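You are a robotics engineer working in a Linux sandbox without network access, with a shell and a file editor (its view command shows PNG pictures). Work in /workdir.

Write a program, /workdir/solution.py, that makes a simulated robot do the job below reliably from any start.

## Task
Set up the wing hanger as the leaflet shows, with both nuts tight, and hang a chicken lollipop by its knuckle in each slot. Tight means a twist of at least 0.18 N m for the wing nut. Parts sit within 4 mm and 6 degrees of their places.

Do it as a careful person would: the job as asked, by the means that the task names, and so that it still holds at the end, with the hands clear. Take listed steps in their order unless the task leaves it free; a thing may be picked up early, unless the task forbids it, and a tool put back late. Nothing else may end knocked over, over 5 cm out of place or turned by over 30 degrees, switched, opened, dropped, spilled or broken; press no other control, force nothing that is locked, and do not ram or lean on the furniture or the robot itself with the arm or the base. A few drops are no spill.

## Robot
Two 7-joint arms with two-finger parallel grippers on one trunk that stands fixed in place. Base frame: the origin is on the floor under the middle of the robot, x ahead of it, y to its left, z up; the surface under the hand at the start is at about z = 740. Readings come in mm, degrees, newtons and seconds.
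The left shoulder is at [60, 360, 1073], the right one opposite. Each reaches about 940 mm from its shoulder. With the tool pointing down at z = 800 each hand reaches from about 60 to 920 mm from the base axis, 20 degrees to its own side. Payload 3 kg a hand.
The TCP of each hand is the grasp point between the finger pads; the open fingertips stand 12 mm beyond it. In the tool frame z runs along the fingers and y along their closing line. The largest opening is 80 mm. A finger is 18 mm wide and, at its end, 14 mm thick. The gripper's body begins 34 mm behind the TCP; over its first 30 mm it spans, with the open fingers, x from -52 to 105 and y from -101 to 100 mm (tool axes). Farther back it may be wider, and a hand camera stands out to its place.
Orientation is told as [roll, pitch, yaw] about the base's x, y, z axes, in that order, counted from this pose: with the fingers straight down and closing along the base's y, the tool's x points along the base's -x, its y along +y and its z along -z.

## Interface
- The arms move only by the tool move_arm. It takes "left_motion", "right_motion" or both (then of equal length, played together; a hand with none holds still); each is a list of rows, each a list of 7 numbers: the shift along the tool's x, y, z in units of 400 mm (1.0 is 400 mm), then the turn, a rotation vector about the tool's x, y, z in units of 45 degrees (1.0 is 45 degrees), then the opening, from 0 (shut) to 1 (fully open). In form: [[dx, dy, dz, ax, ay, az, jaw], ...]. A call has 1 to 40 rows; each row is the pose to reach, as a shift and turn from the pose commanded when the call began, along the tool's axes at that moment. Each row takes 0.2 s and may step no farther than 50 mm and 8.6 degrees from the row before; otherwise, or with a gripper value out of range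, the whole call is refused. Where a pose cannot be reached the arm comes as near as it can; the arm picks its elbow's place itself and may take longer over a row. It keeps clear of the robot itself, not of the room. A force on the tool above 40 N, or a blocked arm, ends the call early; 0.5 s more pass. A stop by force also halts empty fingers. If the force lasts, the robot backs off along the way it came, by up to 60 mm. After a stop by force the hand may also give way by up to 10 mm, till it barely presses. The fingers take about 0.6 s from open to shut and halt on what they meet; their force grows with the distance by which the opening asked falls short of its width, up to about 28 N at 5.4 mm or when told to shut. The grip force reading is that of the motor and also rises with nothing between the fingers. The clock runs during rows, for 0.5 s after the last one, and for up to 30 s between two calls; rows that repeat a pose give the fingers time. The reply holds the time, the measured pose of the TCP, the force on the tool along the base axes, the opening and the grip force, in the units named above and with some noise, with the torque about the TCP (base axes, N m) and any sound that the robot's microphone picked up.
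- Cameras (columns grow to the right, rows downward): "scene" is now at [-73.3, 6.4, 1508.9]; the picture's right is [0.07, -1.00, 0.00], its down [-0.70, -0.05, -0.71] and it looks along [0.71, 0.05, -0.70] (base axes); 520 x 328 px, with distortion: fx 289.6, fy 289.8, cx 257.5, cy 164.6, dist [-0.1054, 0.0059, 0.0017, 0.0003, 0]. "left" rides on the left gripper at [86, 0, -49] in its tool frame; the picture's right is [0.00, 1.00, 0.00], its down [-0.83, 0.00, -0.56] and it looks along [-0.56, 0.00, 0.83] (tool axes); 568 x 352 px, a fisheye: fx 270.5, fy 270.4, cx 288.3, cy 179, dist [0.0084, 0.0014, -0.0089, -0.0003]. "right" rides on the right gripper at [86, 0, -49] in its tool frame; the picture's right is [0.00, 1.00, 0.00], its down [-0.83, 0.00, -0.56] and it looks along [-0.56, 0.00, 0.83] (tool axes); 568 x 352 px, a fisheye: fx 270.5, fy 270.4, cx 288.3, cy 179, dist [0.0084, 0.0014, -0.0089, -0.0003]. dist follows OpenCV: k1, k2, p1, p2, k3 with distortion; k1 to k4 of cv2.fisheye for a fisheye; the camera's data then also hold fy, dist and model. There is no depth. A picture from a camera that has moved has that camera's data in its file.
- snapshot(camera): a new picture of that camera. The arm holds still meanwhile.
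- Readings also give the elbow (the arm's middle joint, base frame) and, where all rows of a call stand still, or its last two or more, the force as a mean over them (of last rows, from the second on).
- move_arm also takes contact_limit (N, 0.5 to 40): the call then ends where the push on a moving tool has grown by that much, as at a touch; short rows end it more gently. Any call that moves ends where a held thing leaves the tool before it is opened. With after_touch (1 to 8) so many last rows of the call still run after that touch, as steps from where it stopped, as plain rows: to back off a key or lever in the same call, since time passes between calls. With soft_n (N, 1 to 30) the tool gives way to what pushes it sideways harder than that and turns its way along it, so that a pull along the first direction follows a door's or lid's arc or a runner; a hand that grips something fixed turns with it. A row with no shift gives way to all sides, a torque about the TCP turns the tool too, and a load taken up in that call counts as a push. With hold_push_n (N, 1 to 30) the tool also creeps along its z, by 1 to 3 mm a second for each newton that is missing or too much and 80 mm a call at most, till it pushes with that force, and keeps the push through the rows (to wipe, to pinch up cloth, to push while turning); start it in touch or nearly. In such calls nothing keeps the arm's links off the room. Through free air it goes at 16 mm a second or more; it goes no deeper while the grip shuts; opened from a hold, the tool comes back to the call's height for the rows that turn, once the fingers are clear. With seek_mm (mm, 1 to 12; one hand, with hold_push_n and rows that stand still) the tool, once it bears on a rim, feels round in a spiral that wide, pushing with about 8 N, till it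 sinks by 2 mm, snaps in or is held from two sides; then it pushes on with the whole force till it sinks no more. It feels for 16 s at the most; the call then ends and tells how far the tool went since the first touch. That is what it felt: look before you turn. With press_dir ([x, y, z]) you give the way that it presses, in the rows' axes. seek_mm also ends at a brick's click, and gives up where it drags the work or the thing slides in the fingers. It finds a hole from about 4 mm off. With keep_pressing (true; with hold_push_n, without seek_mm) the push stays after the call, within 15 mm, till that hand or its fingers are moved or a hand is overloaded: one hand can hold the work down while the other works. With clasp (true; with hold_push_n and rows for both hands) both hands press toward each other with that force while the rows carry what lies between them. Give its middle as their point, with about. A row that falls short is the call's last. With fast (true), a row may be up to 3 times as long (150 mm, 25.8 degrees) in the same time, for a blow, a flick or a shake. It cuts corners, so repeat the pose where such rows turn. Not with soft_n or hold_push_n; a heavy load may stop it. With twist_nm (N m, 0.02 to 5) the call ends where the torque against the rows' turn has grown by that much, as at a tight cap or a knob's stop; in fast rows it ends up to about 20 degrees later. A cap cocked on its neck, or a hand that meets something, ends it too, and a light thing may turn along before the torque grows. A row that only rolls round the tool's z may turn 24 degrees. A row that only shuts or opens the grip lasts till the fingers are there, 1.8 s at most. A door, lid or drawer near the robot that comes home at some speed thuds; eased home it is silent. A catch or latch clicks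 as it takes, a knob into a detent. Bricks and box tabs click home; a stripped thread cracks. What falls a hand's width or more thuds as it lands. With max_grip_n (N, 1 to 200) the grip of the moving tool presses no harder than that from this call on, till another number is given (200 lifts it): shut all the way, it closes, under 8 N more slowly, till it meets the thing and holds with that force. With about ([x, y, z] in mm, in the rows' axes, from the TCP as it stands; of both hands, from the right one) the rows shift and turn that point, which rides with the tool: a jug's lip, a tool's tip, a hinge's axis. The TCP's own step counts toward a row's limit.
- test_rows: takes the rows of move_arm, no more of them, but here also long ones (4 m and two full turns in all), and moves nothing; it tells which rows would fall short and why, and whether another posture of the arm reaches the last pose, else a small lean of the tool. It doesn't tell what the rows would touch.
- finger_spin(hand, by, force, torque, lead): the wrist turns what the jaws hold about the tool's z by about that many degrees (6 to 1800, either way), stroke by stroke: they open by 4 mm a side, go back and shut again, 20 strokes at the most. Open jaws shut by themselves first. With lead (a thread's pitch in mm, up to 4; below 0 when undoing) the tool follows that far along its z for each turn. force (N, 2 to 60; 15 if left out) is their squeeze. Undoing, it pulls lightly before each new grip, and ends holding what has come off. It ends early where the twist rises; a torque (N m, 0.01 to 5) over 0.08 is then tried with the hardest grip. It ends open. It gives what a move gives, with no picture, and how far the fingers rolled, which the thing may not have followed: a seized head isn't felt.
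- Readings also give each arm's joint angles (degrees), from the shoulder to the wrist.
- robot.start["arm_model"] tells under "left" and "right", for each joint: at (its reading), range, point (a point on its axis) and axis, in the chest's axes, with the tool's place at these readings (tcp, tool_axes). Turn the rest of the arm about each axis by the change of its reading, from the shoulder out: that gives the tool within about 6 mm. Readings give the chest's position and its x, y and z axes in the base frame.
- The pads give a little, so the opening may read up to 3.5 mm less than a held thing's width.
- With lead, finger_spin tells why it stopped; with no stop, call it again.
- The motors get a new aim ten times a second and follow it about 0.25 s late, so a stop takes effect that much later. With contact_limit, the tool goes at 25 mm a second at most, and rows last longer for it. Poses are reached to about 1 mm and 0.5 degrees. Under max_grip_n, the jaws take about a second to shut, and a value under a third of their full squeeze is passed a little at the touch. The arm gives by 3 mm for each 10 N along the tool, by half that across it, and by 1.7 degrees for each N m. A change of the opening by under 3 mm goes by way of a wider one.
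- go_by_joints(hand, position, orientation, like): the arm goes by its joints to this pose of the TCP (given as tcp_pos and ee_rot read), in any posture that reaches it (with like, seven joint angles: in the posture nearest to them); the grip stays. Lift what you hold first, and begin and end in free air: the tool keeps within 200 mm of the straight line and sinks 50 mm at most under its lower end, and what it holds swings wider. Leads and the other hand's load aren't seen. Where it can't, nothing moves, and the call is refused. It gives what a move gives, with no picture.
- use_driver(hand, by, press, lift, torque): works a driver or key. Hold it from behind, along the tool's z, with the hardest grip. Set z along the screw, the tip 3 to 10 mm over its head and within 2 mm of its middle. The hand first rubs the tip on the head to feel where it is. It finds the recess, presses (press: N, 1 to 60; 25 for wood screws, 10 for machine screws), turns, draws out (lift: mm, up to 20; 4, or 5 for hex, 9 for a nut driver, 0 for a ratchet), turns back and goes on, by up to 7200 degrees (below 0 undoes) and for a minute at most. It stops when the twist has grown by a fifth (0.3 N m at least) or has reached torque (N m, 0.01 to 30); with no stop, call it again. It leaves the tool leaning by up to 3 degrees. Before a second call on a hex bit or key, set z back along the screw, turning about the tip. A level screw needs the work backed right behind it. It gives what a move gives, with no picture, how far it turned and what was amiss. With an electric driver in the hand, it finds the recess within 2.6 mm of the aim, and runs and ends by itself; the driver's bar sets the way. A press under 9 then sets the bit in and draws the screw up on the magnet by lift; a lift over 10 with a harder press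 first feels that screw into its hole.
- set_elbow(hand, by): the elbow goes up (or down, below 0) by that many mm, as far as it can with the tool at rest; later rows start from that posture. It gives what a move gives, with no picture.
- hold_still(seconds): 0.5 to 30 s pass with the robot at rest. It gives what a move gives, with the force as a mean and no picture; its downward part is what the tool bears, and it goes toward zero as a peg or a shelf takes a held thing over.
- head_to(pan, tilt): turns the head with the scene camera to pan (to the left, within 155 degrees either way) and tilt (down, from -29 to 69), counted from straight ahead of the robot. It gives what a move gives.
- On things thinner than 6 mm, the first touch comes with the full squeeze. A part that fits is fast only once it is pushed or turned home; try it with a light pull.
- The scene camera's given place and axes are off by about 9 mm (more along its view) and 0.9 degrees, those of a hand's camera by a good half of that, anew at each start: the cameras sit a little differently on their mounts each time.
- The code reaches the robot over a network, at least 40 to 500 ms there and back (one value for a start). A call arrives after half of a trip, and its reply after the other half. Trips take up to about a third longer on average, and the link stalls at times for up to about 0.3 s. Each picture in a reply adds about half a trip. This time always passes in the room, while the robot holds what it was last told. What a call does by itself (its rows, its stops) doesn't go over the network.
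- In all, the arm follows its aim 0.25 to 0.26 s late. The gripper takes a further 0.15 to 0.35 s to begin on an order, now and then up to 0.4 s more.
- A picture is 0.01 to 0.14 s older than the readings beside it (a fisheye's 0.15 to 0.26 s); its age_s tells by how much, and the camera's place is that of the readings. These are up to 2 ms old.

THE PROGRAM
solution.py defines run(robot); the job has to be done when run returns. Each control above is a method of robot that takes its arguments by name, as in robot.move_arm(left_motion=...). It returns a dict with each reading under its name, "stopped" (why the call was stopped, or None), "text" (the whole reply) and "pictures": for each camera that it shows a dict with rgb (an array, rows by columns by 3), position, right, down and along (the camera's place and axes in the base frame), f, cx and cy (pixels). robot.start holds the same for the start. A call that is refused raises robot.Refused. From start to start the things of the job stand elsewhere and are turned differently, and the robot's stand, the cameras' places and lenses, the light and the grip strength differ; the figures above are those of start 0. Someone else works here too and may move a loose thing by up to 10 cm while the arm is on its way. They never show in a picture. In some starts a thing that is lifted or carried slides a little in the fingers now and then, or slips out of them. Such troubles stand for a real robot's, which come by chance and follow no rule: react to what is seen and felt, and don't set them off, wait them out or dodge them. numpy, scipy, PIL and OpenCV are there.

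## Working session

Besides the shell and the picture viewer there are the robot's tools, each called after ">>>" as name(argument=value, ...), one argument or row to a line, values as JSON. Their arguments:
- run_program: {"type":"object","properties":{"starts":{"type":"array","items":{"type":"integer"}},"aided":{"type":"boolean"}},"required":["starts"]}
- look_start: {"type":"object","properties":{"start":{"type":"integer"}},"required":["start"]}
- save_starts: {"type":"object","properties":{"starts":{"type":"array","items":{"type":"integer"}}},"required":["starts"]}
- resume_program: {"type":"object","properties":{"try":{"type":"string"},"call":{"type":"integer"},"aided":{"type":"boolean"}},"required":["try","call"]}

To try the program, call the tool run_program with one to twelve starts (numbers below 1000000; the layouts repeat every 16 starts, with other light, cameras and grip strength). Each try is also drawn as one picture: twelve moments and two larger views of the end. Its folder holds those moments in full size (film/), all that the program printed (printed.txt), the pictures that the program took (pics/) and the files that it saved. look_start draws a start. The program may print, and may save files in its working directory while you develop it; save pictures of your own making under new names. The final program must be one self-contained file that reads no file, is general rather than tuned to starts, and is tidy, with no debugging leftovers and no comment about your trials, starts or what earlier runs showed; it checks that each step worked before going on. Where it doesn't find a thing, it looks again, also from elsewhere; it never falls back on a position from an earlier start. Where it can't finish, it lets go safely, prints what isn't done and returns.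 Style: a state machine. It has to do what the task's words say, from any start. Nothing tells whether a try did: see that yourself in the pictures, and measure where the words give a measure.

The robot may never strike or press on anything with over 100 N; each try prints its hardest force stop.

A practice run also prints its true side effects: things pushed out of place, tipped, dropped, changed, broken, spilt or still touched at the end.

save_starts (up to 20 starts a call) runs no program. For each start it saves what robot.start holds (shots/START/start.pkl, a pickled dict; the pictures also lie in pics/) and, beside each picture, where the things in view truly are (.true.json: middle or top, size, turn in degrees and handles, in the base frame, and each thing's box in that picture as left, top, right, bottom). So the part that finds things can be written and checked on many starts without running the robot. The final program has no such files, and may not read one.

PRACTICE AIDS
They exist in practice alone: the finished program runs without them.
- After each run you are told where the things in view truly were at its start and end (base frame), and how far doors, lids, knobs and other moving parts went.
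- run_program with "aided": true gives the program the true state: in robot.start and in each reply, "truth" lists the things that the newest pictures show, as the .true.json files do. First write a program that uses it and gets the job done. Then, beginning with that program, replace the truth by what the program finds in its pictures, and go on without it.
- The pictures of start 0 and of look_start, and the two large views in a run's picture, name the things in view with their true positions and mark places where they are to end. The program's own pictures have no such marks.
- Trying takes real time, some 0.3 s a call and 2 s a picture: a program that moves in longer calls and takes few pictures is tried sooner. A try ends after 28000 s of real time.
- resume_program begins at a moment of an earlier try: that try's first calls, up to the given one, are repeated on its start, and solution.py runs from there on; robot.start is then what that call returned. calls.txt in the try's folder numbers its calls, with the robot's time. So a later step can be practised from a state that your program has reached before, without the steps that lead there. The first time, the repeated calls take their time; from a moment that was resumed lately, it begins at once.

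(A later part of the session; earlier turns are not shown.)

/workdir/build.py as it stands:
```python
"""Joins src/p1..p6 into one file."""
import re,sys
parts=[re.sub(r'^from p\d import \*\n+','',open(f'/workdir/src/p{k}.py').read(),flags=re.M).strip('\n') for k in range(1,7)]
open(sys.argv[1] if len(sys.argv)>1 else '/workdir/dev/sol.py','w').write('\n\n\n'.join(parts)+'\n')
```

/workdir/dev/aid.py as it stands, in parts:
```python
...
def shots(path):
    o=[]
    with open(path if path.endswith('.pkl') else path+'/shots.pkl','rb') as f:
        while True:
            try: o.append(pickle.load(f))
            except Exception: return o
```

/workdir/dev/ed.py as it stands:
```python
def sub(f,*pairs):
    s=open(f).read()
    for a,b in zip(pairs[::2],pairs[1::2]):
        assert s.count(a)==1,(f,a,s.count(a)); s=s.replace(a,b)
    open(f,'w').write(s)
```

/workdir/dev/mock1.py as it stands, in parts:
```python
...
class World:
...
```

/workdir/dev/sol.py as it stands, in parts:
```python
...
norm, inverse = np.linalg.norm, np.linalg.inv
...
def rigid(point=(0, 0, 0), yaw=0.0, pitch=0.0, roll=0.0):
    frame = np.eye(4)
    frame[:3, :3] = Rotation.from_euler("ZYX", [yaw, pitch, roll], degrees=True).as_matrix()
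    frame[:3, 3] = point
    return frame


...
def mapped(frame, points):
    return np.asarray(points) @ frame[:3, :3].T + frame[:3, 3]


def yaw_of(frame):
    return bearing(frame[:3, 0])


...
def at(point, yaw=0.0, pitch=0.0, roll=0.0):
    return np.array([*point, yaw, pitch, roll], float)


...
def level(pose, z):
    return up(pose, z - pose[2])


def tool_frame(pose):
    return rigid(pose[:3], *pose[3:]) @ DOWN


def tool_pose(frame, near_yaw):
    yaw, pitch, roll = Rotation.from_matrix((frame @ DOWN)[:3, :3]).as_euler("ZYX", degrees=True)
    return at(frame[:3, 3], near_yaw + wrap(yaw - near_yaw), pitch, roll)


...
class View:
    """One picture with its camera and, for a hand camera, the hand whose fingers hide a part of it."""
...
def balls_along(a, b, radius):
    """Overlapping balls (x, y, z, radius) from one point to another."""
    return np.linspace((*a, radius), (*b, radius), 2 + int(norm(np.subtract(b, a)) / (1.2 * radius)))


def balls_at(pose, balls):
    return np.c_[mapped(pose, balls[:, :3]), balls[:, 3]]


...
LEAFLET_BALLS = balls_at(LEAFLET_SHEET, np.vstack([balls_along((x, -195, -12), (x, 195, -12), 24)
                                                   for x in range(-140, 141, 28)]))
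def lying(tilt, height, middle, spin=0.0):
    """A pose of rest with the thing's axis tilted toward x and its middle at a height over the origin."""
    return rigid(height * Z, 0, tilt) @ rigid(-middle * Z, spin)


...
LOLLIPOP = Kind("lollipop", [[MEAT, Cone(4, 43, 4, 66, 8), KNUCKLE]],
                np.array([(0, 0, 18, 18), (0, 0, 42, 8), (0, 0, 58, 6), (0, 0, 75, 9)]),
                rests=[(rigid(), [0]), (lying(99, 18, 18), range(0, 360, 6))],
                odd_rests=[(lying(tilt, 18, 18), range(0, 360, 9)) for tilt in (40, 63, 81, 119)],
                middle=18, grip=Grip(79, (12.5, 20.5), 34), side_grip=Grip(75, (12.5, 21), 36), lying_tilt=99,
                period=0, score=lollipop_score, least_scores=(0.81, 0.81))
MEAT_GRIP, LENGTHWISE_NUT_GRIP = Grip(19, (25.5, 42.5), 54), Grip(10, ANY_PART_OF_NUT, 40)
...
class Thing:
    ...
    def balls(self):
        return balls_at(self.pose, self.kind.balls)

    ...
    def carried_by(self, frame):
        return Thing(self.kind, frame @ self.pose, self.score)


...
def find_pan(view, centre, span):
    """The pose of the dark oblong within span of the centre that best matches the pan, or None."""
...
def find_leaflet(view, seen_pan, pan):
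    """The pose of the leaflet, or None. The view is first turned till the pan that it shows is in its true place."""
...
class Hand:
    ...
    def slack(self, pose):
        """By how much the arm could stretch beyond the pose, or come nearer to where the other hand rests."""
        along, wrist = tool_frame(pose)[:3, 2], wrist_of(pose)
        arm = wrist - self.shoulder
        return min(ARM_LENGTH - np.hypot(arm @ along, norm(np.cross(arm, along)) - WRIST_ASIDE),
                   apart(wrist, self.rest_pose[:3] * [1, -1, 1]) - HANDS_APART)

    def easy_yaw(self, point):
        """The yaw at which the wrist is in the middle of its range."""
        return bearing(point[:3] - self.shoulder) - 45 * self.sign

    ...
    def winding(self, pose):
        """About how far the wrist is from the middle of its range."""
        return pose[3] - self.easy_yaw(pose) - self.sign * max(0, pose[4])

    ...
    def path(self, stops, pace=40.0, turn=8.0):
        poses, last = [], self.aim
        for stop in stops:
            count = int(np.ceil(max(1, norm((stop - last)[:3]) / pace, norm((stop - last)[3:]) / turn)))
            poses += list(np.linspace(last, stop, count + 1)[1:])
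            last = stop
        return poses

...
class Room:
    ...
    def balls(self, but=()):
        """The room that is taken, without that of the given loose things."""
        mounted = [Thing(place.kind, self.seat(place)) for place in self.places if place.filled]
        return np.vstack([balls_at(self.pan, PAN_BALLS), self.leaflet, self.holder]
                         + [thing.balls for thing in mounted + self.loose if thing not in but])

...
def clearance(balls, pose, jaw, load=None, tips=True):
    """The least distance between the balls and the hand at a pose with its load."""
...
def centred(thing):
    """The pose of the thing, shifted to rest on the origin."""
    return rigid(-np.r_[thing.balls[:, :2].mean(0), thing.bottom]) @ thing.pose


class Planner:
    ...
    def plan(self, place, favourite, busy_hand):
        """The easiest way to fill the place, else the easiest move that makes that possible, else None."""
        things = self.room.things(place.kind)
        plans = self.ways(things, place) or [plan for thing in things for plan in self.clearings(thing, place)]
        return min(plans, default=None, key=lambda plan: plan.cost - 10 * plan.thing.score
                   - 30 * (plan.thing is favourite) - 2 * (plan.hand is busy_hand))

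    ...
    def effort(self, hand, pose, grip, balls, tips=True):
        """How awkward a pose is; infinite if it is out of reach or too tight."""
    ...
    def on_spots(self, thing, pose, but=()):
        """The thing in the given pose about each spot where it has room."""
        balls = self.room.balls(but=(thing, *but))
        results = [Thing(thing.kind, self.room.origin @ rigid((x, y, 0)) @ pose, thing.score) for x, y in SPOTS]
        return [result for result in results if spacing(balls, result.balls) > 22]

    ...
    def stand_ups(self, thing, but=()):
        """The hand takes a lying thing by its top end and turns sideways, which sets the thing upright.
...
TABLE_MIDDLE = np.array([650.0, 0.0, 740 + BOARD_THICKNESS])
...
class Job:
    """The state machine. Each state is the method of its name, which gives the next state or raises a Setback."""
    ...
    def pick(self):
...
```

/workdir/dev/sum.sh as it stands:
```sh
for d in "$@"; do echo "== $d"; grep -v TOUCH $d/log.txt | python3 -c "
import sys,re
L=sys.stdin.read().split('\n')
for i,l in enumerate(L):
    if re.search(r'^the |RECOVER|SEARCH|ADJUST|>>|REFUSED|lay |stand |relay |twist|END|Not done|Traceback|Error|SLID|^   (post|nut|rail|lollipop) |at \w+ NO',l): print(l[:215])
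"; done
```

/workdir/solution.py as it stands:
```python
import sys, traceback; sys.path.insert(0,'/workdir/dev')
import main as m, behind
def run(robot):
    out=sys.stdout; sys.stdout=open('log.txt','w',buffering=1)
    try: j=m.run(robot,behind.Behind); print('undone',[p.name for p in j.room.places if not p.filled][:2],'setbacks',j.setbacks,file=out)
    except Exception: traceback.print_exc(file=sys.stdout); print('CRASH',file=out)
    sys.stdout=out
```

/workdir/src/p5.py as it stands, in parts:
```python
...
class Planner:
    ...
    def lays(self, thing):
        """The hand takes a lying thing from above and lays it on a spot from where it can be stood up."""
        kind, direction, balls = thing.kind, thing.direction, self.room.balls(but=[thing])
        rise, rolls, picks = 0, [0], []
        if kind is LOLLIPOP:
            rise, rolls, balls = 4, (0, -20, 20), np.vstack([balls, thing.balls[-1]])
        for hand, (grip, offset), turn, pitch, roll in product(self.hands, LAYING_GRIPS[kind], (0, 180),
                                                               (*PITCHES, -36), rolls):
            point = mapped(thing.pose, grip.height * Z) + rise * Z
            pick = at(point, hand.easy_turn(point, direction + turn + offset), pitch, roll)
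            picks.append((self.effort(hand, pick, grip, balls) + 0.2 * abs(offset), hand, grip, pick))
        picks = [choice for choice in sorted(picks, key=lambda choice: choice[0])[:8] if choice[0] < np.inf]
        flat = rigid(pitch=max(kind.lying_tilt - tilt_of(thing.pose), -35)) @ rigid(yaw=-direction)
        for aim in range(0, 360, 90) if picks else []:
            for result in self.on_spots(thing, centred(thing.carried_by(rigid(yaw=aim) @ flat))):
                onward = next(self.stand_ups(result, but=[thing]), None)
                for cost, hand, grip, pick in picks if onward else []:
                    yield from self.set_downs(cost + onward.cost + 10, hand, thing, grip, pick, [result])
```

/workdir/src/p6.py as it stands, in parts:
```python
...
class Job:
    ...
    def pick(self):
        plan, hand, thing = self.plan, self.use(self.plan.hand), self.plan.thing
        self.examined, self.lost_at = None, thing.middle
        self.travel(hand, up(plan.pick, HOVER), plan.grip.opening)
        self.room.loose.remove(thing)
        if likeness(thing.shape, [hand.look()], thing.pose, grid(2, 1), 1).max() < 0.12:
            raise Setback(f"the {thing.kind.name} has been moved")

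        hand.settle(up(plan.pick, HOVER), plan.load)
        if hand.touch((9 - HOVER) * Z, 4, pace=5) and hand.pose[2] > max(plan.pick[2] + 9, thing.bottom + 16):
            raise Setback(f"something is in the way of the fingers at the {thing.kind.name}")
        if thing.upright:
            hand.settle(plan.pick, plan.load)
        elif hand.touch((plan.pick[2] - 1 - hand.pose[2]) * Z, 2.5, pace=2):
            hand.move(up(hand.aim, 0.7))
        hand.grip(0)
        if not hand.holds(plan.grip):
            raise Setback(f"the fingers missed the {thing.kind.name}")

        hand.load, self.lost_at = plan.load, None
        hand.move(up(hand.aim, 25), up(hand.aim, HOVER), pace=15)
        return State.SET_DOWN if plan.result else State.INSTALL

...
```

```bash
cd /workdir; cp dev/final_037.py solution.py; for d in runs/042*; do echo "== $d"; grep -E "FORCED|^>>|^the |DRAW|PUSH|SEARCH|RECOVER|ADJUST|stand |lay |relay |END|Not done|REFUSED|force" $d/log.txt | cut -c1-260; done
```

```text
== runs/042_start1
the lollipop in far slot 1: the lollipop slipped out
697s [416] RECOVER  
>>   true [('[126.3 91.7 8.6]', 89.0, 107)]
>>   seen [('[128.3 91.1 8.4]', 28, 105, 0.9)]
FORCED DROP 6 [654.8 34.4 882.2 -0.1 -0.1 -0.1]
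the lollipop in far slot 2: dropped
788s [475] RECOVER  
>>   true [('[129.3 25.7 19.6]', -89.0, 86), ('[126.3 91.7 8.6]', 89.0, 107)]
>>   seen [('[128.3 91.1 8.4]', 28, 105, 0.9)]
1060s [656] SEARCH the lollipop in near slot 3 
>>   true [('[128.3 25.7 19.6]', -89.0, 86), ('[127.3 91.7 8.6]', 89.0, 107)]
>>   seen [('[129.3 25.6 13.3]', -1, 100, 0.87), ('[129.6 87.3 4.0]', 32, 99, 1.04)]
1149s [707] DRAW_FORWARD  
the lollipop in near slot 3: looking behind the hanger for a lollipop
>>   pan now [-115.7 1.7 0.0] -0.4 [('slotted rail', '[-116.7 1.7 114.6]', -90.0, 0), ('drip pan', '[-115.7 0.7 15.6]', -90.0, 0)]
1193s [735] PICK  left lay [687.5 90.6 770.8 43.9 0.0 -20.0] > [440.3 350.5 772.2 -165.0 -6.2 -21.7] cost 85
1244s [767] PICK  left stand [382.8 354.8 761.1 8.7 -20.4 0.0] > [410.9 230.5 825.4 90.0 77.0 0.0] cost 32
1339s [830] PICK  left lay [686.6 36.9 773.1 -0.8 0.0 0.0] > [473.8 270.4 772.1 -180.1 13.8 0.0] cost 50
1388s [860] PICK  left stand [420.5 268.5 761.1 -0.0 -21.2 0.0] > [410.9 230.5 825.4 90.0 77.0 0.0] cost 27
   [865] 1401s l [419.3, 268.4, 764.7] [0.1, -21.2, -0.1] F [-0.7, 0.6, 0.1] T [0.02, -0.01, -0.01] gap 36.2 Ey 88.4 >> ['stopped in row 7 (left hand): the force on the tool passed i']
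1487s [928] PUSH_BACK  
>>   pan now [-1.1 -0.4 0.0] -0.5 [('slotted rail', '[-2.7 0.7 114.6]', -90.0, 0), ('drip pan', '[-1.7 -0.3 15.6]', -90.0, 0)]
END 1546s calls 965 pics 165 setbacks 2
== runs/042_start3
FORCED DROP 8 [802.6 -60.3 882.5 -0.2 -12.0 -0.0]
the lollipop in far slot 4: dropped
752s [488] RECOVER  
>>   true [('[128.1 -69.2 18.9]', -90.0, 88)]
>>   seen []
915s [612] SEARCH the lollipop in near slot 4 
>>   true [('[128.1 -69.2 18.9]', -90.0, 88)]
>>   seen [('[129.4 -65.1 14.2]', -5, 80, 0.89)]
988s [659] DRAW_FORWARD  
the lollipop in near slot 4: looking behind the hanger for a lollipop
>>   pan now [-111.9 1.6 0.0] 1.0 [('slotted rail', '[-112.9 0.8 114.9]', -90.0, 0), ('drip pan', '[-111.9 1.8 15.9]', -89.0, 0)]
1022s [680] SEARCH the lollipop in near slot 4 
the lollipop in near slot 4: no lollipop is to be found within reach
1106s [734] RECOVER  
>>   true [('[123.1 -66.2 13.9]', -88.0, 96)]
>>   seen [('[124.5 -65.4 11.4]', 0, 96, 0.99)]
1110s [737] SEARCH the lollipop in near slot 4 
the lollipop in near slot 4: no lollipop is to be found within reach
1198s [795] RECOVER  
>>   true [('[123.1 -66.2 13.9]', -88.0, 96)]
>>   seen [('[124.5 -65.4 11.4]', 0, 96, 0.99)]
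1203s [798] SEARCH the lollipop in near slot 4 
the lollipop in near slot 4: no lollipop is to be found within reach
1282s [850] RECOVER  
>>   true [('[123.1 -66.2 13.9]', -88.0, 96)]
>>   seen [('[123.0 -65.6 14.0]', 0, 93, 1.01)]
1287s [853] PUSH_BACK  
>>   pan now [-4.9 -1.2 0.0] 1.5 [('slotted rail', '[-5.9 -2.2 114.9]', -89.0, 0), ('drip pan', '[-4.9 -1.2 15.9]', -89.0, 0)]
Not done: the lollipop in near slot 4
END 1329s calls 880 pics 197 setbacks 4
== runs/042_start8
FORCED DROP 6 [755.6 79.6 883.8 -0.6 0.1 -0.0]
the lollipop in far slot 2: dropped
693s [434] RECOVER  
>>   true [('[123.8 19.9 26.0]', 179.0, 75)]
>>   seen []
970s [627] SEARCH the lollipop in near slot 4 
>>   true [('[123.8 19.9 26.0]', 179.0, 75)]
>>   seen [('[124.7 19.7 22.8]', 0, 67, 0.85)]
1052s [677] DRAW_FORWARD  
the lollipop in near slot 4: looking behind the hanger for a lollipop
>>   pan now [-108.6 1.2 0.0] -0.4 [('slotted rail', '[-109.2 0.9 115.0]', -90.0, 0), ('drip pan', '[-109.2 0.9 16.0]', -90.0, 0)]
1090s [701] PICK  left lay [781.9 79.3 771.6 -0.0 -12.0 0.0] > [511.3 427.7 771.4 -90.2 15.7 0.0] cost 52
1130s [726] PICK  left stand [514.0 371.2 760.8 87.1 -19.4 0.0] > [510.9 280.7 825.0 90.0 77.0 0.0] cost 25
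1211s [784] PUSH_BACK  
>>   pan now [-1.9 -0.2 0.0] -0.3 [('slotted rail', '[-2.2 -0.1 115.0]', -90.0, 0), ('drip pan', '[-2.2 -0.1 16.0]', -90.0, 0)]
END 1258s calls 818 pics 153 setbacks 1
== runs/042_start9
460s [306] PICK  left stand [470.0 418.7 745.8 -88.2 -12.6 0.0] > [459.4 230.3 769.9 90.0 58.0 0.0] cost 31
FORCED DROP 5 [704.0 78.8 875.0 -0.2 0.0 -0.1]
the lollipop in far slot 1: dropped
686s [449] RECOVER  
>>   true [('[127.1 17.4 4.1]', 165.0, 99)]
>>   seen [('[125.4 16.9 7.8]', -104, 106, 0.86)]
980s [674] SEARCH the lollipop in near slot 4 
>>   true [('[127.1 17.4 4.1]', 165.0, 99)]
>>   seen [('[128.8 17.4 2.9]', -108, 101, 0.87)]
1059s [723] DRAW_FORWARD  
the lollipop in near slot 4: looking behind the hanger for a lollipop
>>   pan now [-111.0 0.4 0.0] 0.4 [('slotted rail', '[-110.9 -0.6 115.1]', -90.0, 0), ('drip pan', '[-109.9 0.4 16.1]', -90.0, 0)]
1098s [750] PICK  left lay [766.0 49.5 762.2 23.7 -12.0 -20.0] > [488.2 230.3 771.8 -45.2 -13.5 -18.5] cost 84
1134s [776] PICK  left stand [426.6 234.4 759.8 -4.4 -21.2 0.0] > [459.4 230.3 824.9 90.0 77.0 0.0] cost 25
1215s [837] PUSH_BACK  
>>   pan now [-5.7 -0.2 0.0] 0.3 [('slotted rail', '[-5.9 -1.6 115.1]', -90.0, 0), ('drip pan', '[-4.9 -0.6 16.1]', -90.0, 0)]
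END 1268s calls 874 pics 156 setbacks 1
```

```bash
cd /workdir; grep -E "^8(6[0-9]) " runs/042_start1/joints.txt | cut -c1-170; grep -n -A12 "1388s \[860\]" runs/042_start1/log.txt | cut -c1-250; grep -E "^ *86[3-6]" runs/042_start1/calls.txt | cut -c1-400; ls runs/042_start1; stat -c '%y %n' runs/042_start*/film.png runs/042_start*/shots00.pkl; uptime
```

```text
861 pick l 420.8 267.4 817.3 -0.1 -21.2 0.1 G 36.2 0.1 E 76.6 133.8 1306.8 J -74.9 -36.6 113.7 155.8 114.8 19.2 -65.6
863 pick l 420.8 268.8 820.1 -0.1 -21.2 0.1 G 36.2 0.0 E 77.8 138.6 1311.9 J -75.1 -35.2 113.4 156.0 114.3 18.1 -66.1
864 pick l 420.4 269.0 772.4 -0.1 -21.2 0.1 G 36.2 0.1 E 86.2 90.4 1257.2 J -80.2 -47.1 121.6 152.7 125.5 26.1 -69.7
865 pick l 419.3 268.4 764.7 -0.1 -21.2 0.1 G 36.2 0.1 E 89.0 88.4 1252.4 J -81.3 -48.1 123.1 152.1 127.3 26.5 -70.7
866 pick l 419.2 268.6 765.9 -0.1 -21.2 0.1 G 36.2 0.1 E 89.6 88.7 1253.3 J -81.1 -47.9 122.9 152.2 127.1 26.4 -70.6
867 pick l 419.2 268.6 765.9 -0.1 -21.2 0.1 G 15.2 43.2 E 89.6 88.7 1253.3 J -81.1 -47.9 122.9 152.2 127.1 26.4 -70.7
868 pick l 419.1 269.0 824.0 -0.1 -21.2 0.1 G 15.2 43.0 E 78.0 143.1 1320.5 J -74.0 -34.3 112.3 156.6 113.4 17.5 -65.5
869 set_down l 419.1 269.1 842.8 -0.1 -21.1 0.1 G 15.2 43.0 E 74.2 172.9 1339.1 J -70.2 -28.7 107.6 158.1 106.8 13.4 -62.0
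187:1388s [860] PICK  left stand [420.5 268.5 761.1 -0.0 -21.2 0.0] > [410.9 230.5 825.4 90.0 77.0 0.0] cost 27
188-   [865] 1401s l [419.3, 268.4, 764.7] [0.1, -21.2, -0.1] F [-0.7, 0.6, 0.1] T [0.02, -0.01, -0.01] gap 36.2 Ey 88.4 >> ['stopped in row 7 (left hand): the force on the tool passed i']
189-1405s [868] SET_DOWN  
190-   [878] 1420s l [410.6, 230.6, 825.2] [-0.3, 76.9, 89.9] F [-0.2, -0.6, 0.6] T [-0.03, 0.01, 0.01] gap 15.2 Ey 227.0 >> ['stopped in row 11 (left hand): TOUCH; cmd now lies on the ro']
191-1424s [881] EXAMINE the lollipop in near slot 4 
192-   score 1.05 err [0.3 -0.1 1.3]
193-1443s [897] PICK  left  [410.3 223.9 830.3 -29.9 0.0 0.0] > [437.4 -56.4 869.4 -0.4 0.0 0.0] cost 13
194-1461s [909] INSTALL  
195-   hanger 1 moved [1.1 1.4] -0.8 rail err [2.0 1.8]  pan err [1.0 2.8]
196-   in hand:  true [0.6 0.2 1.6] tilt 0
197-   [922] 1481s l [437.8, -55.4, 870.3] [0.0, 0.0, 0.0] F [0.5, -0.3, -0.3] T [0.0, 0.01, 0.0] gap 15.3 Ey 225.3 >> ['stopped in row 4 (left hand): TOUCH; cmd now lies on the row']
198-1484s [924] CHECK  
199-   hanger 2 moved [0.1 -0.1] -0.5 rail err [0.9 0.3]  pan err [-0.1 1.3]
863 1396.4 s move_arm
864 1399.1 s move_arm
865 1401.2 s move_arm
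866 1402.1 s move_arm
calls.txt
film
film.png
joints.txt
log.txt
pics
printed.txt
shots00.pkl
shots01.pkl
shots02.pkl
shots03.pkl
solution.py
1970-01-01 00:00:00.000000000 +0000 runs/042_start1/film.png
1970-01-01 00:00:00.000000000 +0000 runs/042_start3/film.png
1970-01-01 00:00:00.000000000 +0000 runs/042_start8/film.png
1970-01-01 00:00:00.000000000 +0000 runs/042_start9/film.png
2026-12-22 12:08:33.889026553 +0000 runs/042_start1/shots00.pkl
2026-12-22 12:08:20.337027162 +0000 runs/042_start3/shots00.pkl
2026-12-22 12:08:29.421026754 +0000 runs/042_start8/shots00.pkl
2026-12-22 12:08:09.037027669 +0000 runs/042_start9/shots00.pkl
 12:41:34 up 45 min,  0 users,  load average: 0.16, 0.12, 0.20
```

View /workdir/runs/042_start1/film.png

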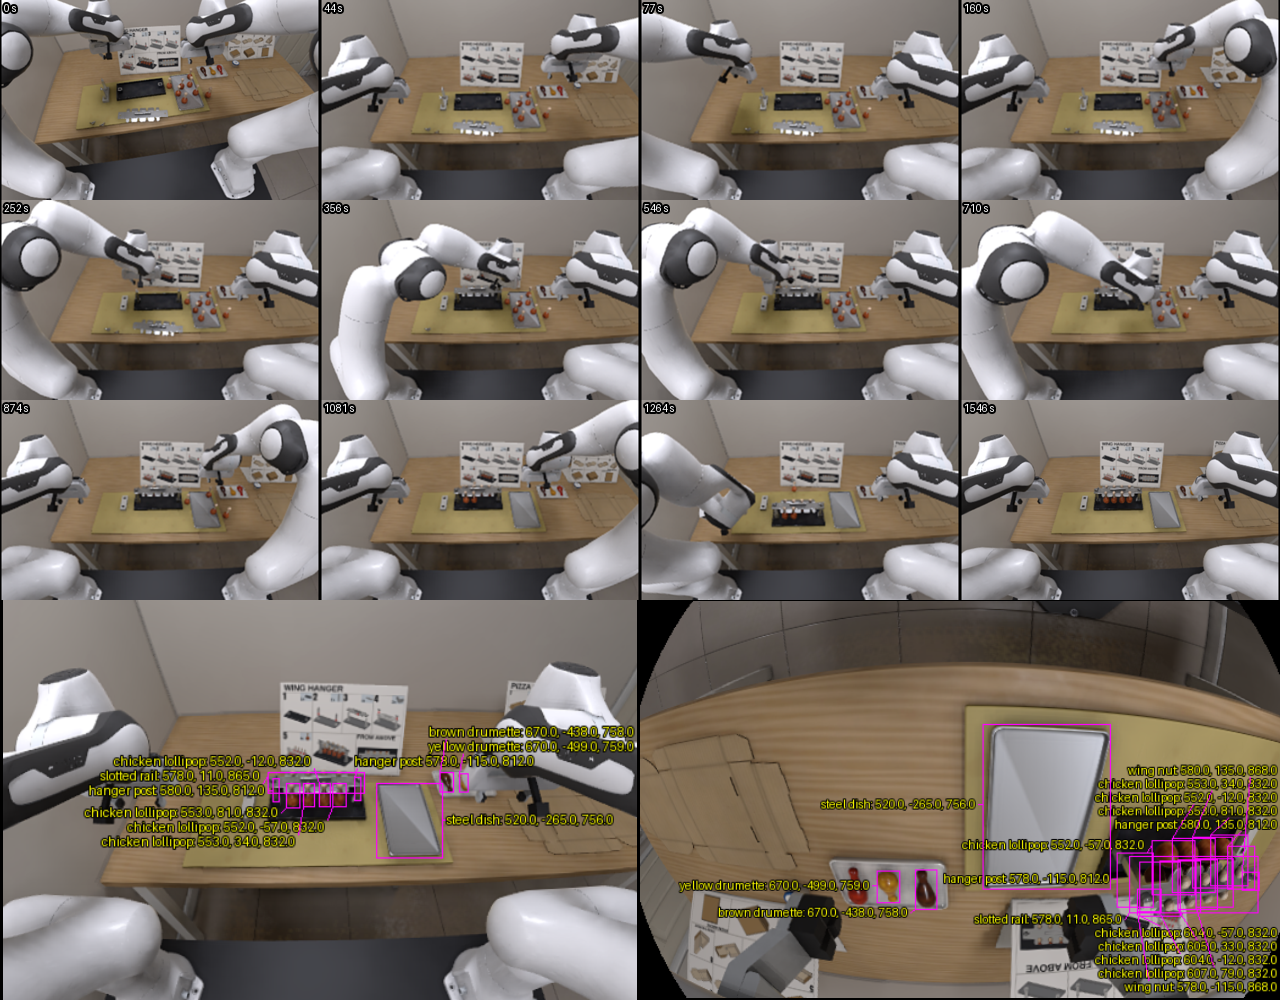

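```bash
cd /workdir; cat dev/cover3.py; cat dev/d3.py | head -60; cat dev/mockall.sh
```

```text
import sys; sys.path[:0]=['/workdir/dev']
import sol,mock1,time; from sol import *
LEAF={2:(158,48,-9),14:(158,84,0),15:(146,-6,0),5:(122,-30,0),10:(170,-18,9),12:(140,96,-3),1:(152,-84,-3),6:(176,-6,-6),7:(164,78,-9),0:(150,0,10),4:(150,0,0)}
def setup(k,n,shift):
    w=mock1.World(k); j=Job(w); r=j.room; r.origin=w.pan; r.pan=w.pan@rigid((-shift,0,0)); l=LEAF[k]; r.leaflet=balls_at(w.pan@rigid((l[0],l[1],-10),l[2]),LEAFLET_BALLS)
    feet=[t.pose[:3,3] for t in w.things if t.kind is POST]; r.holder=balls_along(*feet,24)
    for q,p in enumerate(r.places): p.filled=q<n
    return w,j,r
def d(p): return '--' if p is None else p.hand.side[0].upper()+p.thing.kind.name[0]+('' if not p.result else '~r' if p.thing.upright else '~s' if p.result.upright else '~l')
if sys.argv[1]=='96':
    w,j,r=setup(0,4,0)
    for a in range(0,360,45):
        r.loose=[t for t in w.things if t.kind is LOLLIPOP]+[Thing(NUT,rigid((637,-107,750),a)@NUT.rests[1][0],.5)]; o=[]; t0=time.time()
        for _ in range(8):
            p=j.planner.plan(r.places[4],None,None); o.append(d(p))
            if p is None or not p.result: break
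            r.loose.remove(p.thing); r.loose.append(p.result)
        print(a,o,'%.0fs'%(time.time()-t0),flush=True)
else:
  for k in eval(sys.argv[1]):
    o=[]
    for kind,n,x,z,rest in ((LOLLIPOP,12,103,750,lying(74,18,18)),(LOLLIPOP,12,85,750,rigid()),(LOLLIPOP,12,120,740,rigid(yaw=90)@lying(99,18,18)),(NUT,4,88,750,rigid(yaw=60)@NUT.rests[1][0]),(NUT,4,118,740,rigid(yaw=200)@NUT.rests[1][0])):
        w,j,r=setup(k,n,115)
        for y in (69,-69):
            r.loose=[Thing(kind,rigid((w.pan[0,3]+x,w.pan[1,3]+y,z))@rest,1)]; o.append(d(j.planner.plan(r.places[n],None,None)))
        o.append('|')
    print(k,w.pan[:2,3],LEAF[k][0],*o,flush=True)
import sys,glob,time,pickle,os; sys.path[:0]=['/workdir/dev']
from sol import *
src=open('/workdir/dev/d2.py').read().split('\n',2)[2]; exec(src)
def tagged(S,key): return [d for d in S if d['tag'].startswith(key)]
cd /workdir; python3 dev/mock1.py "list(range(0,16,2))" > /tmp/a.txt & python3 dev/mock1.py "list(range(1,16,2))" > /tmp/b.txt; wait; cat /tmp/a.txt /tmp/b.txt
```

```bash
cd /workdir; cat > /tmp/t.py <<'E'
import sys; sys.path[:0]=['/workdir/dev']
import sol,mock1,time,rec; from sol import *
S=rec.shots('/workdir/runs/042_start3'); v=View(S[0]); w=mock1.World(3); pan=w.pan
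lf=find_leaflet(v,find_pan(v,TABLE_MIDDLE,330),pan); print((inverse(pan)@lf)[:3,3],yaw_of(lf))
j=Job(w); r=j.room; r.origin=w.pan; r.pan=w.pan@rigid((-112,0,0)); r.leaflet=balls_at(lf,LEAFLET_BALLS)
for q,p in enumerate(r.places): p.filled=q<12
th=Thing(LOLLIPOP,rigid((730+99,10-66,750))@lying(96,18,18),1); r.loose=[th]; balls=r.balls(but=[th])
for h in j.hands:
  print(h.shoulder)
  for pitch in (0,-12,-24,-36):
    for yaw in (-30,0,30):
        pose=at(mapped(th.pose,19*Z)+4*Z,yaw,pitch); top=level(pose,980)
        print(h.side,pitch,yaw,'slack %.0f %.0f'%(h.slack(pose),h.slack(top)),'clear %.0f leaf %.0f own %.0f'%(clearance(balls,pose,54),clearance(r.leaflet,pose,54),clearance(th.balls[-1:],pose,54)),j.planner.effort(h,pose,MEAT_GRIP,np.vstack([balls,th.balls[-1]])))
print(j.planner.plan(r.places[12],None,None) is None, len(j.planner.on_spots(th,rigid())))
E
python3 /tmp/t.py
```

```text
[176.  54. -10.] -6.000000000000001
[  60.  -360.2 1072.8]
right 0 -30 slack -31 -34 clear 2 leaf 2 own 30 inf
right 0 0 slack -31 -34 clear 29 leaf 29 own 36 inf
right 0 30 slack -31 -34 clear -4 leaf -4 own 30 inf
right -12 -30 slack -8 -6 clear 7 leaf 13 own 28 inf
right -12 0 slack 4 7 clear 39 leaf 40 own 35 inf
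right -12 30 slack 6 10 clear 4 leaf 4 own 28 10.644771495528051
right -24 -30 slack 10 18 clear -10 leaf 25 own 26 inf
right -24 0 slack 31 43 clear 11 leaf 41 own 34 6.7760818232009346
right -24 30 slack 35 48 clear -10 leaf 13 own 26 inf
right -36 -30 slack 23 39 clear -16 leaf 32 own 25 inf
right -36 0 slack 49 73 clear -10 leaf 41 own 33 inf
right -36 30 slack 53 78 clear -13 leaf 22 own 25 inf
[  60.   359.8 1072.8]
left 0 -30 slack -78 -80 clear 2 leaf 2 own 30 inf
left 0 0 slack -78 -80 clear 29 leaf 29 own 36 inf
left 0 30 slack -78 -80 clear -4 leaf -4 own 30 inf
left -12 -30 slack -40 -37 clear 7 leaf 13 own 28 inf
left -12 0 slack -45 -42 clear 39 leaf 40 own 35 inf
left -12 30 slack -58 -57 clear 4 leaf 4 own 28 inf
left -24 -30 slack -11 2 clear -10 leaf 25 own 26 inf
left -24 0 slack -18 -8 clear 11 leaf 41 own 34 inf
left -24 30 slack -43 -37 clear -10 leaf 13 own 26 inf
left -36 -30 slack 8 32 clear -16 leaf 32 own 25 inf
left -36 0 slack -0 20 clear -10 leaf 41 own 33 inf
left -36 30 slack -33 -20 clear -13 leaf 22 own 25 inf
False 8
```

```bash
cd /workdir; cat >> /tmp/t.py <<'E'
def d(p): return None if p is None else (p.hand.side,p.pick.round(),p.put.round(),round(p.cost))
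print(d(j.planner.plan(r.places[12],None,None)))
feet=[t.pose[:3,3] for t in w.things if t.kind is POST]; r.holder=balls_along(*feet,24)
print(d(j.planner.plan(r.places[12],None,None)),[(t.middle-pan[:3,3]).round() for t in j.planner.on_spots(th,rigid())])
E
python3 /tmp/t.py | tail -2
```

```text
('right', array([830., -56., 772.,  15., -12.,   0.]), array([566., 270., 772.,  15.,  -9.,   1.]), 55)
None [array([-170.,  220.,   18.]), array([-170.,  260.,   18.]), array([-170.,  300.,   18.]), array([-170.,  340.,   18.]), array([-135.,  220.,   18.]), array([-135.,  260.,   18.]), array([-135.,  300.,   18.]), array([-135.,  340.,   18.])]
```

```bash
cd /workdir; cat >> /tmp/t.py <<'E'
P=j.planner; h=j.hands[0]; balls=r.balls(but=[th])
flat = rigid(pitch=3)
for aim in range(0,360,45):
    for res in P.on_spots(th, centred(th.carried_by(rigid(yaw=aim) @ flat))):
        on=next(P.stand_ups(res,but=[th]),None); o=[]
        for pick in (at((830,-56,772),15,-12),at((830,-56,772),0,-24)):
            put = tool_pose(res.pose @ inverse(th.pose) @ tool_frame(pick), h.easy_yaw(res.middle))
            o.append('slack %.0f/%.0f wind %.0f clear %.0f'%(h.slack(put),h.slack(level(put,980)),h.winding(put),clearance(balls,put,54)))
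        print(aim,(res.balls[:,:2].mean(0)-pan[:2,3]).round(),on is not None,o)
E
python3 /tmp/t.py | tail -n +31
```

```text
0 [-170.  220.] False ['slack 15/15 wind -82 clear -0', 'slack -22/-22 wind -96 clear 22']
0 [-170.  260.] False ['slack -11/-11 wind -83 clear 31', 'slack -51/-51 wind -98 clear 41']
0 [-170.  300.] False ['slack -32/-32 wind -85 clear 58', 'slack -75/-75 wind -100 clear 65']
0 [-170.  340.] True ['slack -45/-45 wind -87 clear 91', 'slack -90/-90 wind -101 clear 97']
0 [-135.  220.] False ['slack 41/41 wind -80 clear -10', 'slack 2/2 wind -94 clear 5']
0 [-135.  260.] False ['slack 13/15 wind -81 clear 21', 'slack -24/-24 wind -96 clear 21']
0 [-135.  300.] False ['slack -18/-17 wind -83 clear 48', 'slack -44/-44 wind -98 clear 57']
0 [-135.  340.] True ['slack -51/-50 wind -85 clear 66', 'slack -56/-56 wind -100 clear 92']
45 [-170.  220.] False ['slack 61/61 wind -35 clear -10', 'slack 55/55 wind -50 clear -10']
45 [-170.  260.] True ['slack 33/33 wind -37 clear -2', 'slack 23/23 wind -52 clear 11']
45 [-170.  300.] True ['slack 9/9 wind -39 clear 18', 'slack -7/-7 wind -54 clear 20']
45 [-170.  340.] True ['slack -14/-13 wind -40 clear 39', 'slack -32/-32 wind -55 clear 33']
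45 [-135.  220.] False ['slack 56/58 wind -33 clear -11', 'slack 76/76 wind -48 clear -15']
45 [-135.  260.] True ['slack 27/29 wind -35 clear -10', 'slack 46/46 wind -50 clear -10']
45 [-135.  300.] True ['slack -4/-2 wind -37 clear -10', 'slack 20/20 wind -52 clear 15']
45 [-135.  340.] True ['slack -35/-33 wind -38 clear 22', 'slack -4/-2 wind -53 clear 26']
90 [-170.  260.] True ['slack 29/29 wind 10 clear -10', 'slack 60/69 wind -5 clear -10']
90 [-170.  300.] True ['slack -1/-1 wind 8 clear 16', 'slack 31/39 wind -7 clear -10']
90 [-170.  340.] True ['slack -32/-32 wind 6 clear 39', 'slack 1/9 wind -9 clear 19']
90 [-135.  260.] True ['slack 5/5 wind 12 clear -10', 'slack 37/44 wind -3 clear -10']
90 [-135.  300.] True ['slack -24/-24 wind 10 clear 7', 'slack 8/16 wind -5 clear -10']
90 [-135.  340.] True ['slack -54/-54 wind 8 clear 35', 'slack -21/-14 wind -7 clear 12']
135 [-170.  220.] True ['slack 15/11 wind 57 clear -10', 'slack 23/24 wind 42 clear -18']
135 [-170.  260.] True ['slack -14/-17 wind 55 clear -10', 'slack -4/-3 wind 40 clear -10']
135 [-170.  300.] True ['slack -44/-47 wind 54 clear -7', 'slack -32/-31 wind 39 clear -10']
135 [-170.  340.] True ['slack -74/-77 wind 52 clear 31', 'slack -62/-60 wind 37 clear 5']
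135 [-135.  220.] True ['slack -10/-14 wind 59 clear -18', 'slack -3/-3 wind 44 clear -18']
135 [-135.  260.] True ['slack -38/-41 wind 57 clear -10', 'slack -29/-29 wind 42 clear -10']
135 [-135.  300.] True ['slack -67/-70 wind 55 clear 10', 'slack -57/-56 wind 41 clear -10']
135 [-135.  340.] True ['slack -96/-99 wind 54 clear 36', 'slack -85/-84 wind 39 clear 11']
180 [-170.  220.] True ['slack -24/-30 wind 102 clear -10', 'slack -48/-53 wind 87 clear -10']
180 [-170.  260.] True ['slack -54/-59 wind 100 clear 18', 'slack -77/-81 wind 85 clear 12']
180 [-170.  300.] True ['slack -84/-89 wind 98 clear 31', 'slack -106/-110 wind 83 clear 12']
180 [-170.  340.] True ['slack -115/-120 wind 97 clear 44', 'slack -135/-139 wind 82 clear 19']
180 [-135.  260.] True ['slack -77/-82 wind 102 clear 12', 'slack -101/-106 wind 87 clear 13']
180 [-135.  300.] True ['slack -106/-111 wind 100 clear 25', 'slack -129/-134 wind 85 clear 13']
180 [-135.  340.] True ['slack -137/-142 wind 98 clear 40', 'slack -158/-162 wind 83 clear 20']
225 [-170.  220.] False ['slack -36/-42 wind 145 clear 19', 'slack -83/-90 wind 130 clear 10']
225 [-170.  260.] True ['slack -67/-73 wind 144 clear 36', 'slack -113/-120 wind 129 clear 25']
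225 [-170.  300.] True ['slack -99/-104 wind 142 clear 53', 'slack -144/-151 wind 127 clear 49']
225 [-170.  340.] True ['slack -131/-137 wind 140 clear 72', 'slack -176/-182 wind 125 clear 76']
225 [-135.  220.] False ['slack -59/-65 wind 147 clear 8', 'slack -106/-113 wind 132 clear 10']
225 [-135.  260.] False ['slack -89/-95 wind 145 clear 22', 'slack -135/-142 wind 130 clear 16']
225 [-135.  300.] True ['slack -120/-125 wind 144 clear 44', 'slack -166/-172 wind 129 clear 41']
225 [-135.  340.] True ['slack -152/-157 wind 142 clear 65', 'slack -197/-203 wind 127 clear 66']
270 [-170.  220.] False ['slack -16/-20 wind -171 clear 46', 'slack -60/-66 wind 174 clear 45']
270 [-170.  260.] False ['slack -48/-52 wind -173 clear 67', 'slack -92/-98 wind 172 clear 62']
270 [-170.  300.] False ['slack -81/-85 wind -175 clear 98', 'slack -126/-131 wind 171 clear 88']
270 [-170.  340.] True ['slack -114/-118 wind -176 clear 132', 'slack -159/-165 wind 169 clear 120']
270 [-135.  220.] False ['slack -37/-41 wind -169 clear 36', 'slack -80/-86 wind 176 clear 28']
270 [-135.  260.] False ['slack -69/-73 wind -171 clear 61', 'slack -112/-118 wind 174 clear 56']
270 [-135.  300.] False ['slack -101/-104 wind -173 clear 90', 'slack -145/-150 wind 172 clear 85']
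270 [-135.  340.] False ['slack -133/-137 wind -174 clear 123', 'slack -178/-183 wind 171 clear 118']
315 [-170.  220.] False ['slack -6/-6 wind -127 clear 47', 'slack -45/-45 wind -142 clear 57']
315 [-170.  260.] False ['slack -25/-25 wind -129 clear 57', 'slack -59/-59 wind -144 clear 87']
315 [-170.  300.] False ['slack -39/-41 wind -130 clear 80', 'slack -63/-63 wind -145 clear 111']
315 [-170.  340.] False ['slack -73/-75 wind -132 clear 113', 'slack -95/-97 wind -147 clear 141']
315 [-135.  220.] False ['slack 5/4 wind -125 clear 28', 'slack -13/-13 wind -140 clear 46']
315 [-135.  260.] False ['slack -26/-28 wind -127 clear 49', 'slack -45/-46 wind -142 clear 69']
315 [-135.  300.] False ['slack -59/-60 wind -128 clear 75', 'slack -79/-79 wind -143 clear 96']
315 [-135.  340.] False ['slack -92/-93 wind -130 clear 109', 'slack -113/-114 wind -145 clear 129']
```

```bash
cd /workdir; python3 - <<'E'
import sys; sys.path.insert(0,'dev')
from ed import sub
sub('src/p5.py','for aim in range(0, 360, 90) if picks','for aim in range(0, 360, 45) if picks')
sub('src/p6.py','2.5, pace=2):','2.5, pace=1.2):')
E
python3 build.py; python3 /tmp/t.py | sed -n 28,30p | cut -c1-200; time bash dev/mockall.sh | cut -c1-220
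```

```text
False 8
('right', array([830., -56., 772.,  15., -12.,   0.]), array([566., 270., 772.,  15.,  -9.,   1.]), 55)
('right', array([830., -56., 772.,  15., -12.,   0.]), array([540., 290., 772.,  60.,  -9.,   1.]), 56) [array([-170.,  220.,   18.]), array([-170.,  260.,   18.]), array([-170.,  300.,   18.]), array
0 0 [730.  60.] 957s 514 calls 119 pics cpu 19 Ln~relay(31,0>0,0) Ln~stand(-90,-14>90,58)    
     elbow 120 (436, 409, 244, '[615. 463. 746. -91. -14.   0.]') wall-elbow 224 limit (8, 'l', 4, 4) gbj 18 [(17, 2, 915), (35, 2, 915)]
2 0 [680. -40.] 1125s 600 calls 125 pics cpu 21 Rl~lay(54,0>0,0) Rl~stand(0,-22>-90,77) Rl~lay(22,-36>-30,-35) Rl~stand(0,-21>-90,77)    
     elbow 113 (398, 421, 53, '[ 485.  375. 1040.    0.    0.   -0.]') wall-elbow 162 limit (-1, 'r', 7, 528) gbj 58 [(526, 3, 919), (18, 2, 915)]
4 0 [730. -90.] 968s 520 calls 119 pics cpu 15 Rl~lay(85,0>0,0) Rl~stand(0,-22>-90,77)    
     elbow 160 (382, 467, 107, '[ 380.  375. 1040.    0.    0.    0.]') wall-elbow 128 limit (8, 'l', 4, 5) gbj 26 [(17, 2, 915), (36, 2, 915)]
6 0 [680. -40.] 925s 498 calls 116 pics cpu 14 Ln~relay(-20,0>0,0)    
     elbow 124 (398, 421, 52, '[ 485.  375. 1040.    0.    0.   -0.]') wall-elbow 162 limit (7, 'l', 4, 236) gbj 22 [(17, 2, 915), (35, 2, 915)]
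8 0 [680.  60.] 886s 477 calls 113 pics cpu 12     
     elbow 110 (391, 320, 53, '[ 485.  375. 1040.    0.    0.   -0.]') wall-elbow 269 limit (8, 'l', 4, 5) gbj 23 [(17, 2, 915), (36, 2, 915)]
10 0 [580.  60.] 987s 528 calls 119 pics cpu 15 Rl~lay(47,0>90,0) Ll~stand(-89,-22>90,77)    
     elbow 134 (394, 320, 363, '[ 485.  375. 1040.    0.    0.    0.]') wall-elbow 266 limit (2, 'l', 4, 215) gbj 40 [(20, 2, 915), (56, 1, 1040)]
12 0 [580.  10.] 997s 534 calls 119 pics cpu 16 Rl~lay(-68,0>0,0) Rl~stand(0,-22>-90,77)    
     elbow 154 (397, 371, 53, '[ 485.  375. 1040.    0.    0.   -0.]') wall-elbow 213 limit (-5, 'l', 4, 220) gbj 44 [(484, 2, 890), (19, 1, 915)]
14 0 [680.  10.] 1053s 561 calls 122 pics cpu 16 Rn~stand(179,-14>-90,58) Rl~lay(18,-12>105,-11) Ll~stand(-90,-22>90,77)  ['REACH right [411. 184. 868.  30.  26.   0.] 0 -45', 'REACH right [428. 210. 868.  28.  26.   0.]
     elbow 162 (390, 369, 552, '[ 485.  375. 1040.    0.    0.    0.]') wall-elbow 220 limit (6, 'r', 4, 212) gbj 35 [(17, 2, 915), (35, 2, 915)]
1 0 [580.  10.] 910s 488 calls 113 pics cpu 11     
     elbow 111 (397, 371, 52, '[ 485.  375. 1040.    0.    0.   -0.]') wall-elbow 213 limit (-1, 'l', 4, 132) gbj 35 [(19, 1, 915), (37, 1, 915)]
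3 0 [730.  10.] 901s 483 calls 113 pics cpu 13     
     elbow 125 (390, 369, 129, '[ 485.  375. 1040.    0.    0.    0.]') wall-elbow 220 limit (8, 'l', 4, 6) gbj 21 [(18, 2, 915), (36, 2, 915)]
5 0 [580.  60.] 988s 530 calls 119 pics cpu 18 Rl~lay(98,0>0,0) Rl~stand(0,-22>-90,77)    
     elbow 118 (389, 319, 54, '[ 485.  375. 1040.    0.    0.   -0.]') wall-elbow 271 limit (7, 'r', 4, 452) gbj 38 [(19, 2, 915), (371, 2, 937)]
7 0 [730.  10.] 925s 498 calls 116 pics cpu 16 Ln~relay(-69,0>0,0)    
     elbow 137 (388, 369, 145, '[ 485.  375. 1040.   -0.    0.    0.]') wall-elbow 222 limit (8, 'l', 4, 5) gbj 17 [(17, 2, 915), (35, 2, 915)]
9 0 [630.  10.] 925s 496 calls 116 pics cpu 14 Ln~stand(-90,-14>90,58)    
     elbow 153 (400, 372, 52, '[ 485.  375. 1040.    0.    0.   -0.]') wall-elbow 210 limit (3, 'l', 4, 129) gbj 24 [(17, 2, 915), (35, 2, 915)]
11 0 [730.  60.] 928s 501 calls 116 pics cpu 12 Ln~relay(-44,0>0,0)    
     elbow 133 (390, 319, 146, '[ 485.  375. 1040.   -0.    0.    0.]') wall-elbow 270 limit (8, 'l', 4, 6) gbj 21 [(19, 2, 915), (38, 2, 915)]
13 0 [730. -40.] 991s 531 calls 119 pics cpu 15 Rl~lay(70,0>0,0) Rl~stand(0,-22>-90,77)    
     elbow 120 (393, 420, 54, '[ 485.  375. 1040.    0.    0.   -0.]') wall-elbow 167 limit (8, 'l', 4, 5) gbj 28 [(17, 2, 915), (37, 2, 915)]
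15 0 [680. 110.] 1019s 547 calls 122 pics cpu 17 Ln~stand(-95,-14>90,58) Rl~lay(26,-24>15,-24) Rl~stand(0,-22>-90,77)    
     elbow 134 (452, 396, 229, '[544. 510. 746. -96. -14.   0.]') wall-elbow 258 limit (8, 'l', 4, 5) gbj 30 [(19, 2, 915), (39, 2, 915)]
real	2m13.648s
user	4m13.229s
sys	0m0.142s
```

```bash
cd /workdir; grep -A1 "^14 " /tmp/a.txt | cut -c1-900; grep -n "REACH" dev/mock*.py | cut -c1-400; bash dev/sum.sh runs/034_start78 | grep -E "stand|lay|the " | cut -c1-200
```

```text
14 0 [680.  10.] 1053s 561 calls 122 pics cpu 16 Rn~stand(179,-14>-90,58) Rl~lay(18,-12>105,-11) Ll~stand(-90,-22>90,77)  ['REACH right [411. 184. 868.  30.  26.   0.] 0 -45', 'REACH right [428. 210. 868.  28.  26.   0.] 0 -47'] 2 
     elbow 162 (390, 369, 552, '[ 485.  375. 1040.    0.    0.    0.]') wall-elbow 220 limit (6, 'r', 4, 212) gbj 35 [(17, 2, 915), (35, 2, 915)]
dev/mock1.py:34:            if H.slack(p)<0 or abs(H.winding(p))>158: s.notes.append('REACH %s %s %d %d'%(h,p,H.slack(p),H.winding(p)))
   [280] 519s l [680.6, -115.3, 883.9] [0.1, -0.2, -39.5] F [1.0, 1.8, -0.1] T [-0.05, -0.02, -0.08] gap 3.0 Ey 167.9 >> ['stopped in row 6 (left hand): the torque grew by the amount ']
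550s [305] PICK  left stand [440.1 222.4 746.4 -2.3 -12.6 0.0] > [510.4 230.4 770.2 90.0 58.0 0.0] cost 19
   [315] 568s l [439.8, 221.1, 754.0] [0.0, -12.5, -2.3] F [-0.8, 0.6, -0.5] T [0.03, 0.01, 0.01] gap 48.1 Ey 241.0 >> ['stopped in row 2 (left hand): the force on the tool passed i']
   [390] 691s l [680.3, 136.3, 883.0] [0.1, -0.2, 60.7] F [-1.6, -2.4, 0.5] T [0.02, 0.01, -0.01] gap 3.4 Ey 256.5 >> ['stopped in row 3 (left hand): the torque grew by the amount ']
   [444] 774s l [680.0, 135.3, 883.3] [-0.2, 0.2, -14.1] F [-1.1, 0.5, 0.3] T [-0.04, 0.03, 0.01] gap 2.9 Ey 288.8 >> ['stopped in row 5 (left hand): the torque grew by the amount ']
1112s [691] PICK  right lay [842.7 -235.9 763.0 2.1 -12.0 0.0] > [510.6 -78.5 772.0 90.0 -12.5 0.0] cost 35
1161s [720] PICK  left stand [511.1 -23.2 758.5 -89.6 -23.0 0.0] > [510.5 -49.6 825.2 90.0 77.0 0.0] cost 15
```

```bash
cd /workdir; python3 build.py /workdir/solution.py; cp solution.py dev/final_043.py; rm -rf /workdir/dev/src_043; cp -r src dev/src_043; python3 -m pyflakes solution.py 2>&1 | head; awk 'length>120' solution.py | wc -l; python3 -c "import solution"
```

```text
python3.13: No module named pyflakes
0
```

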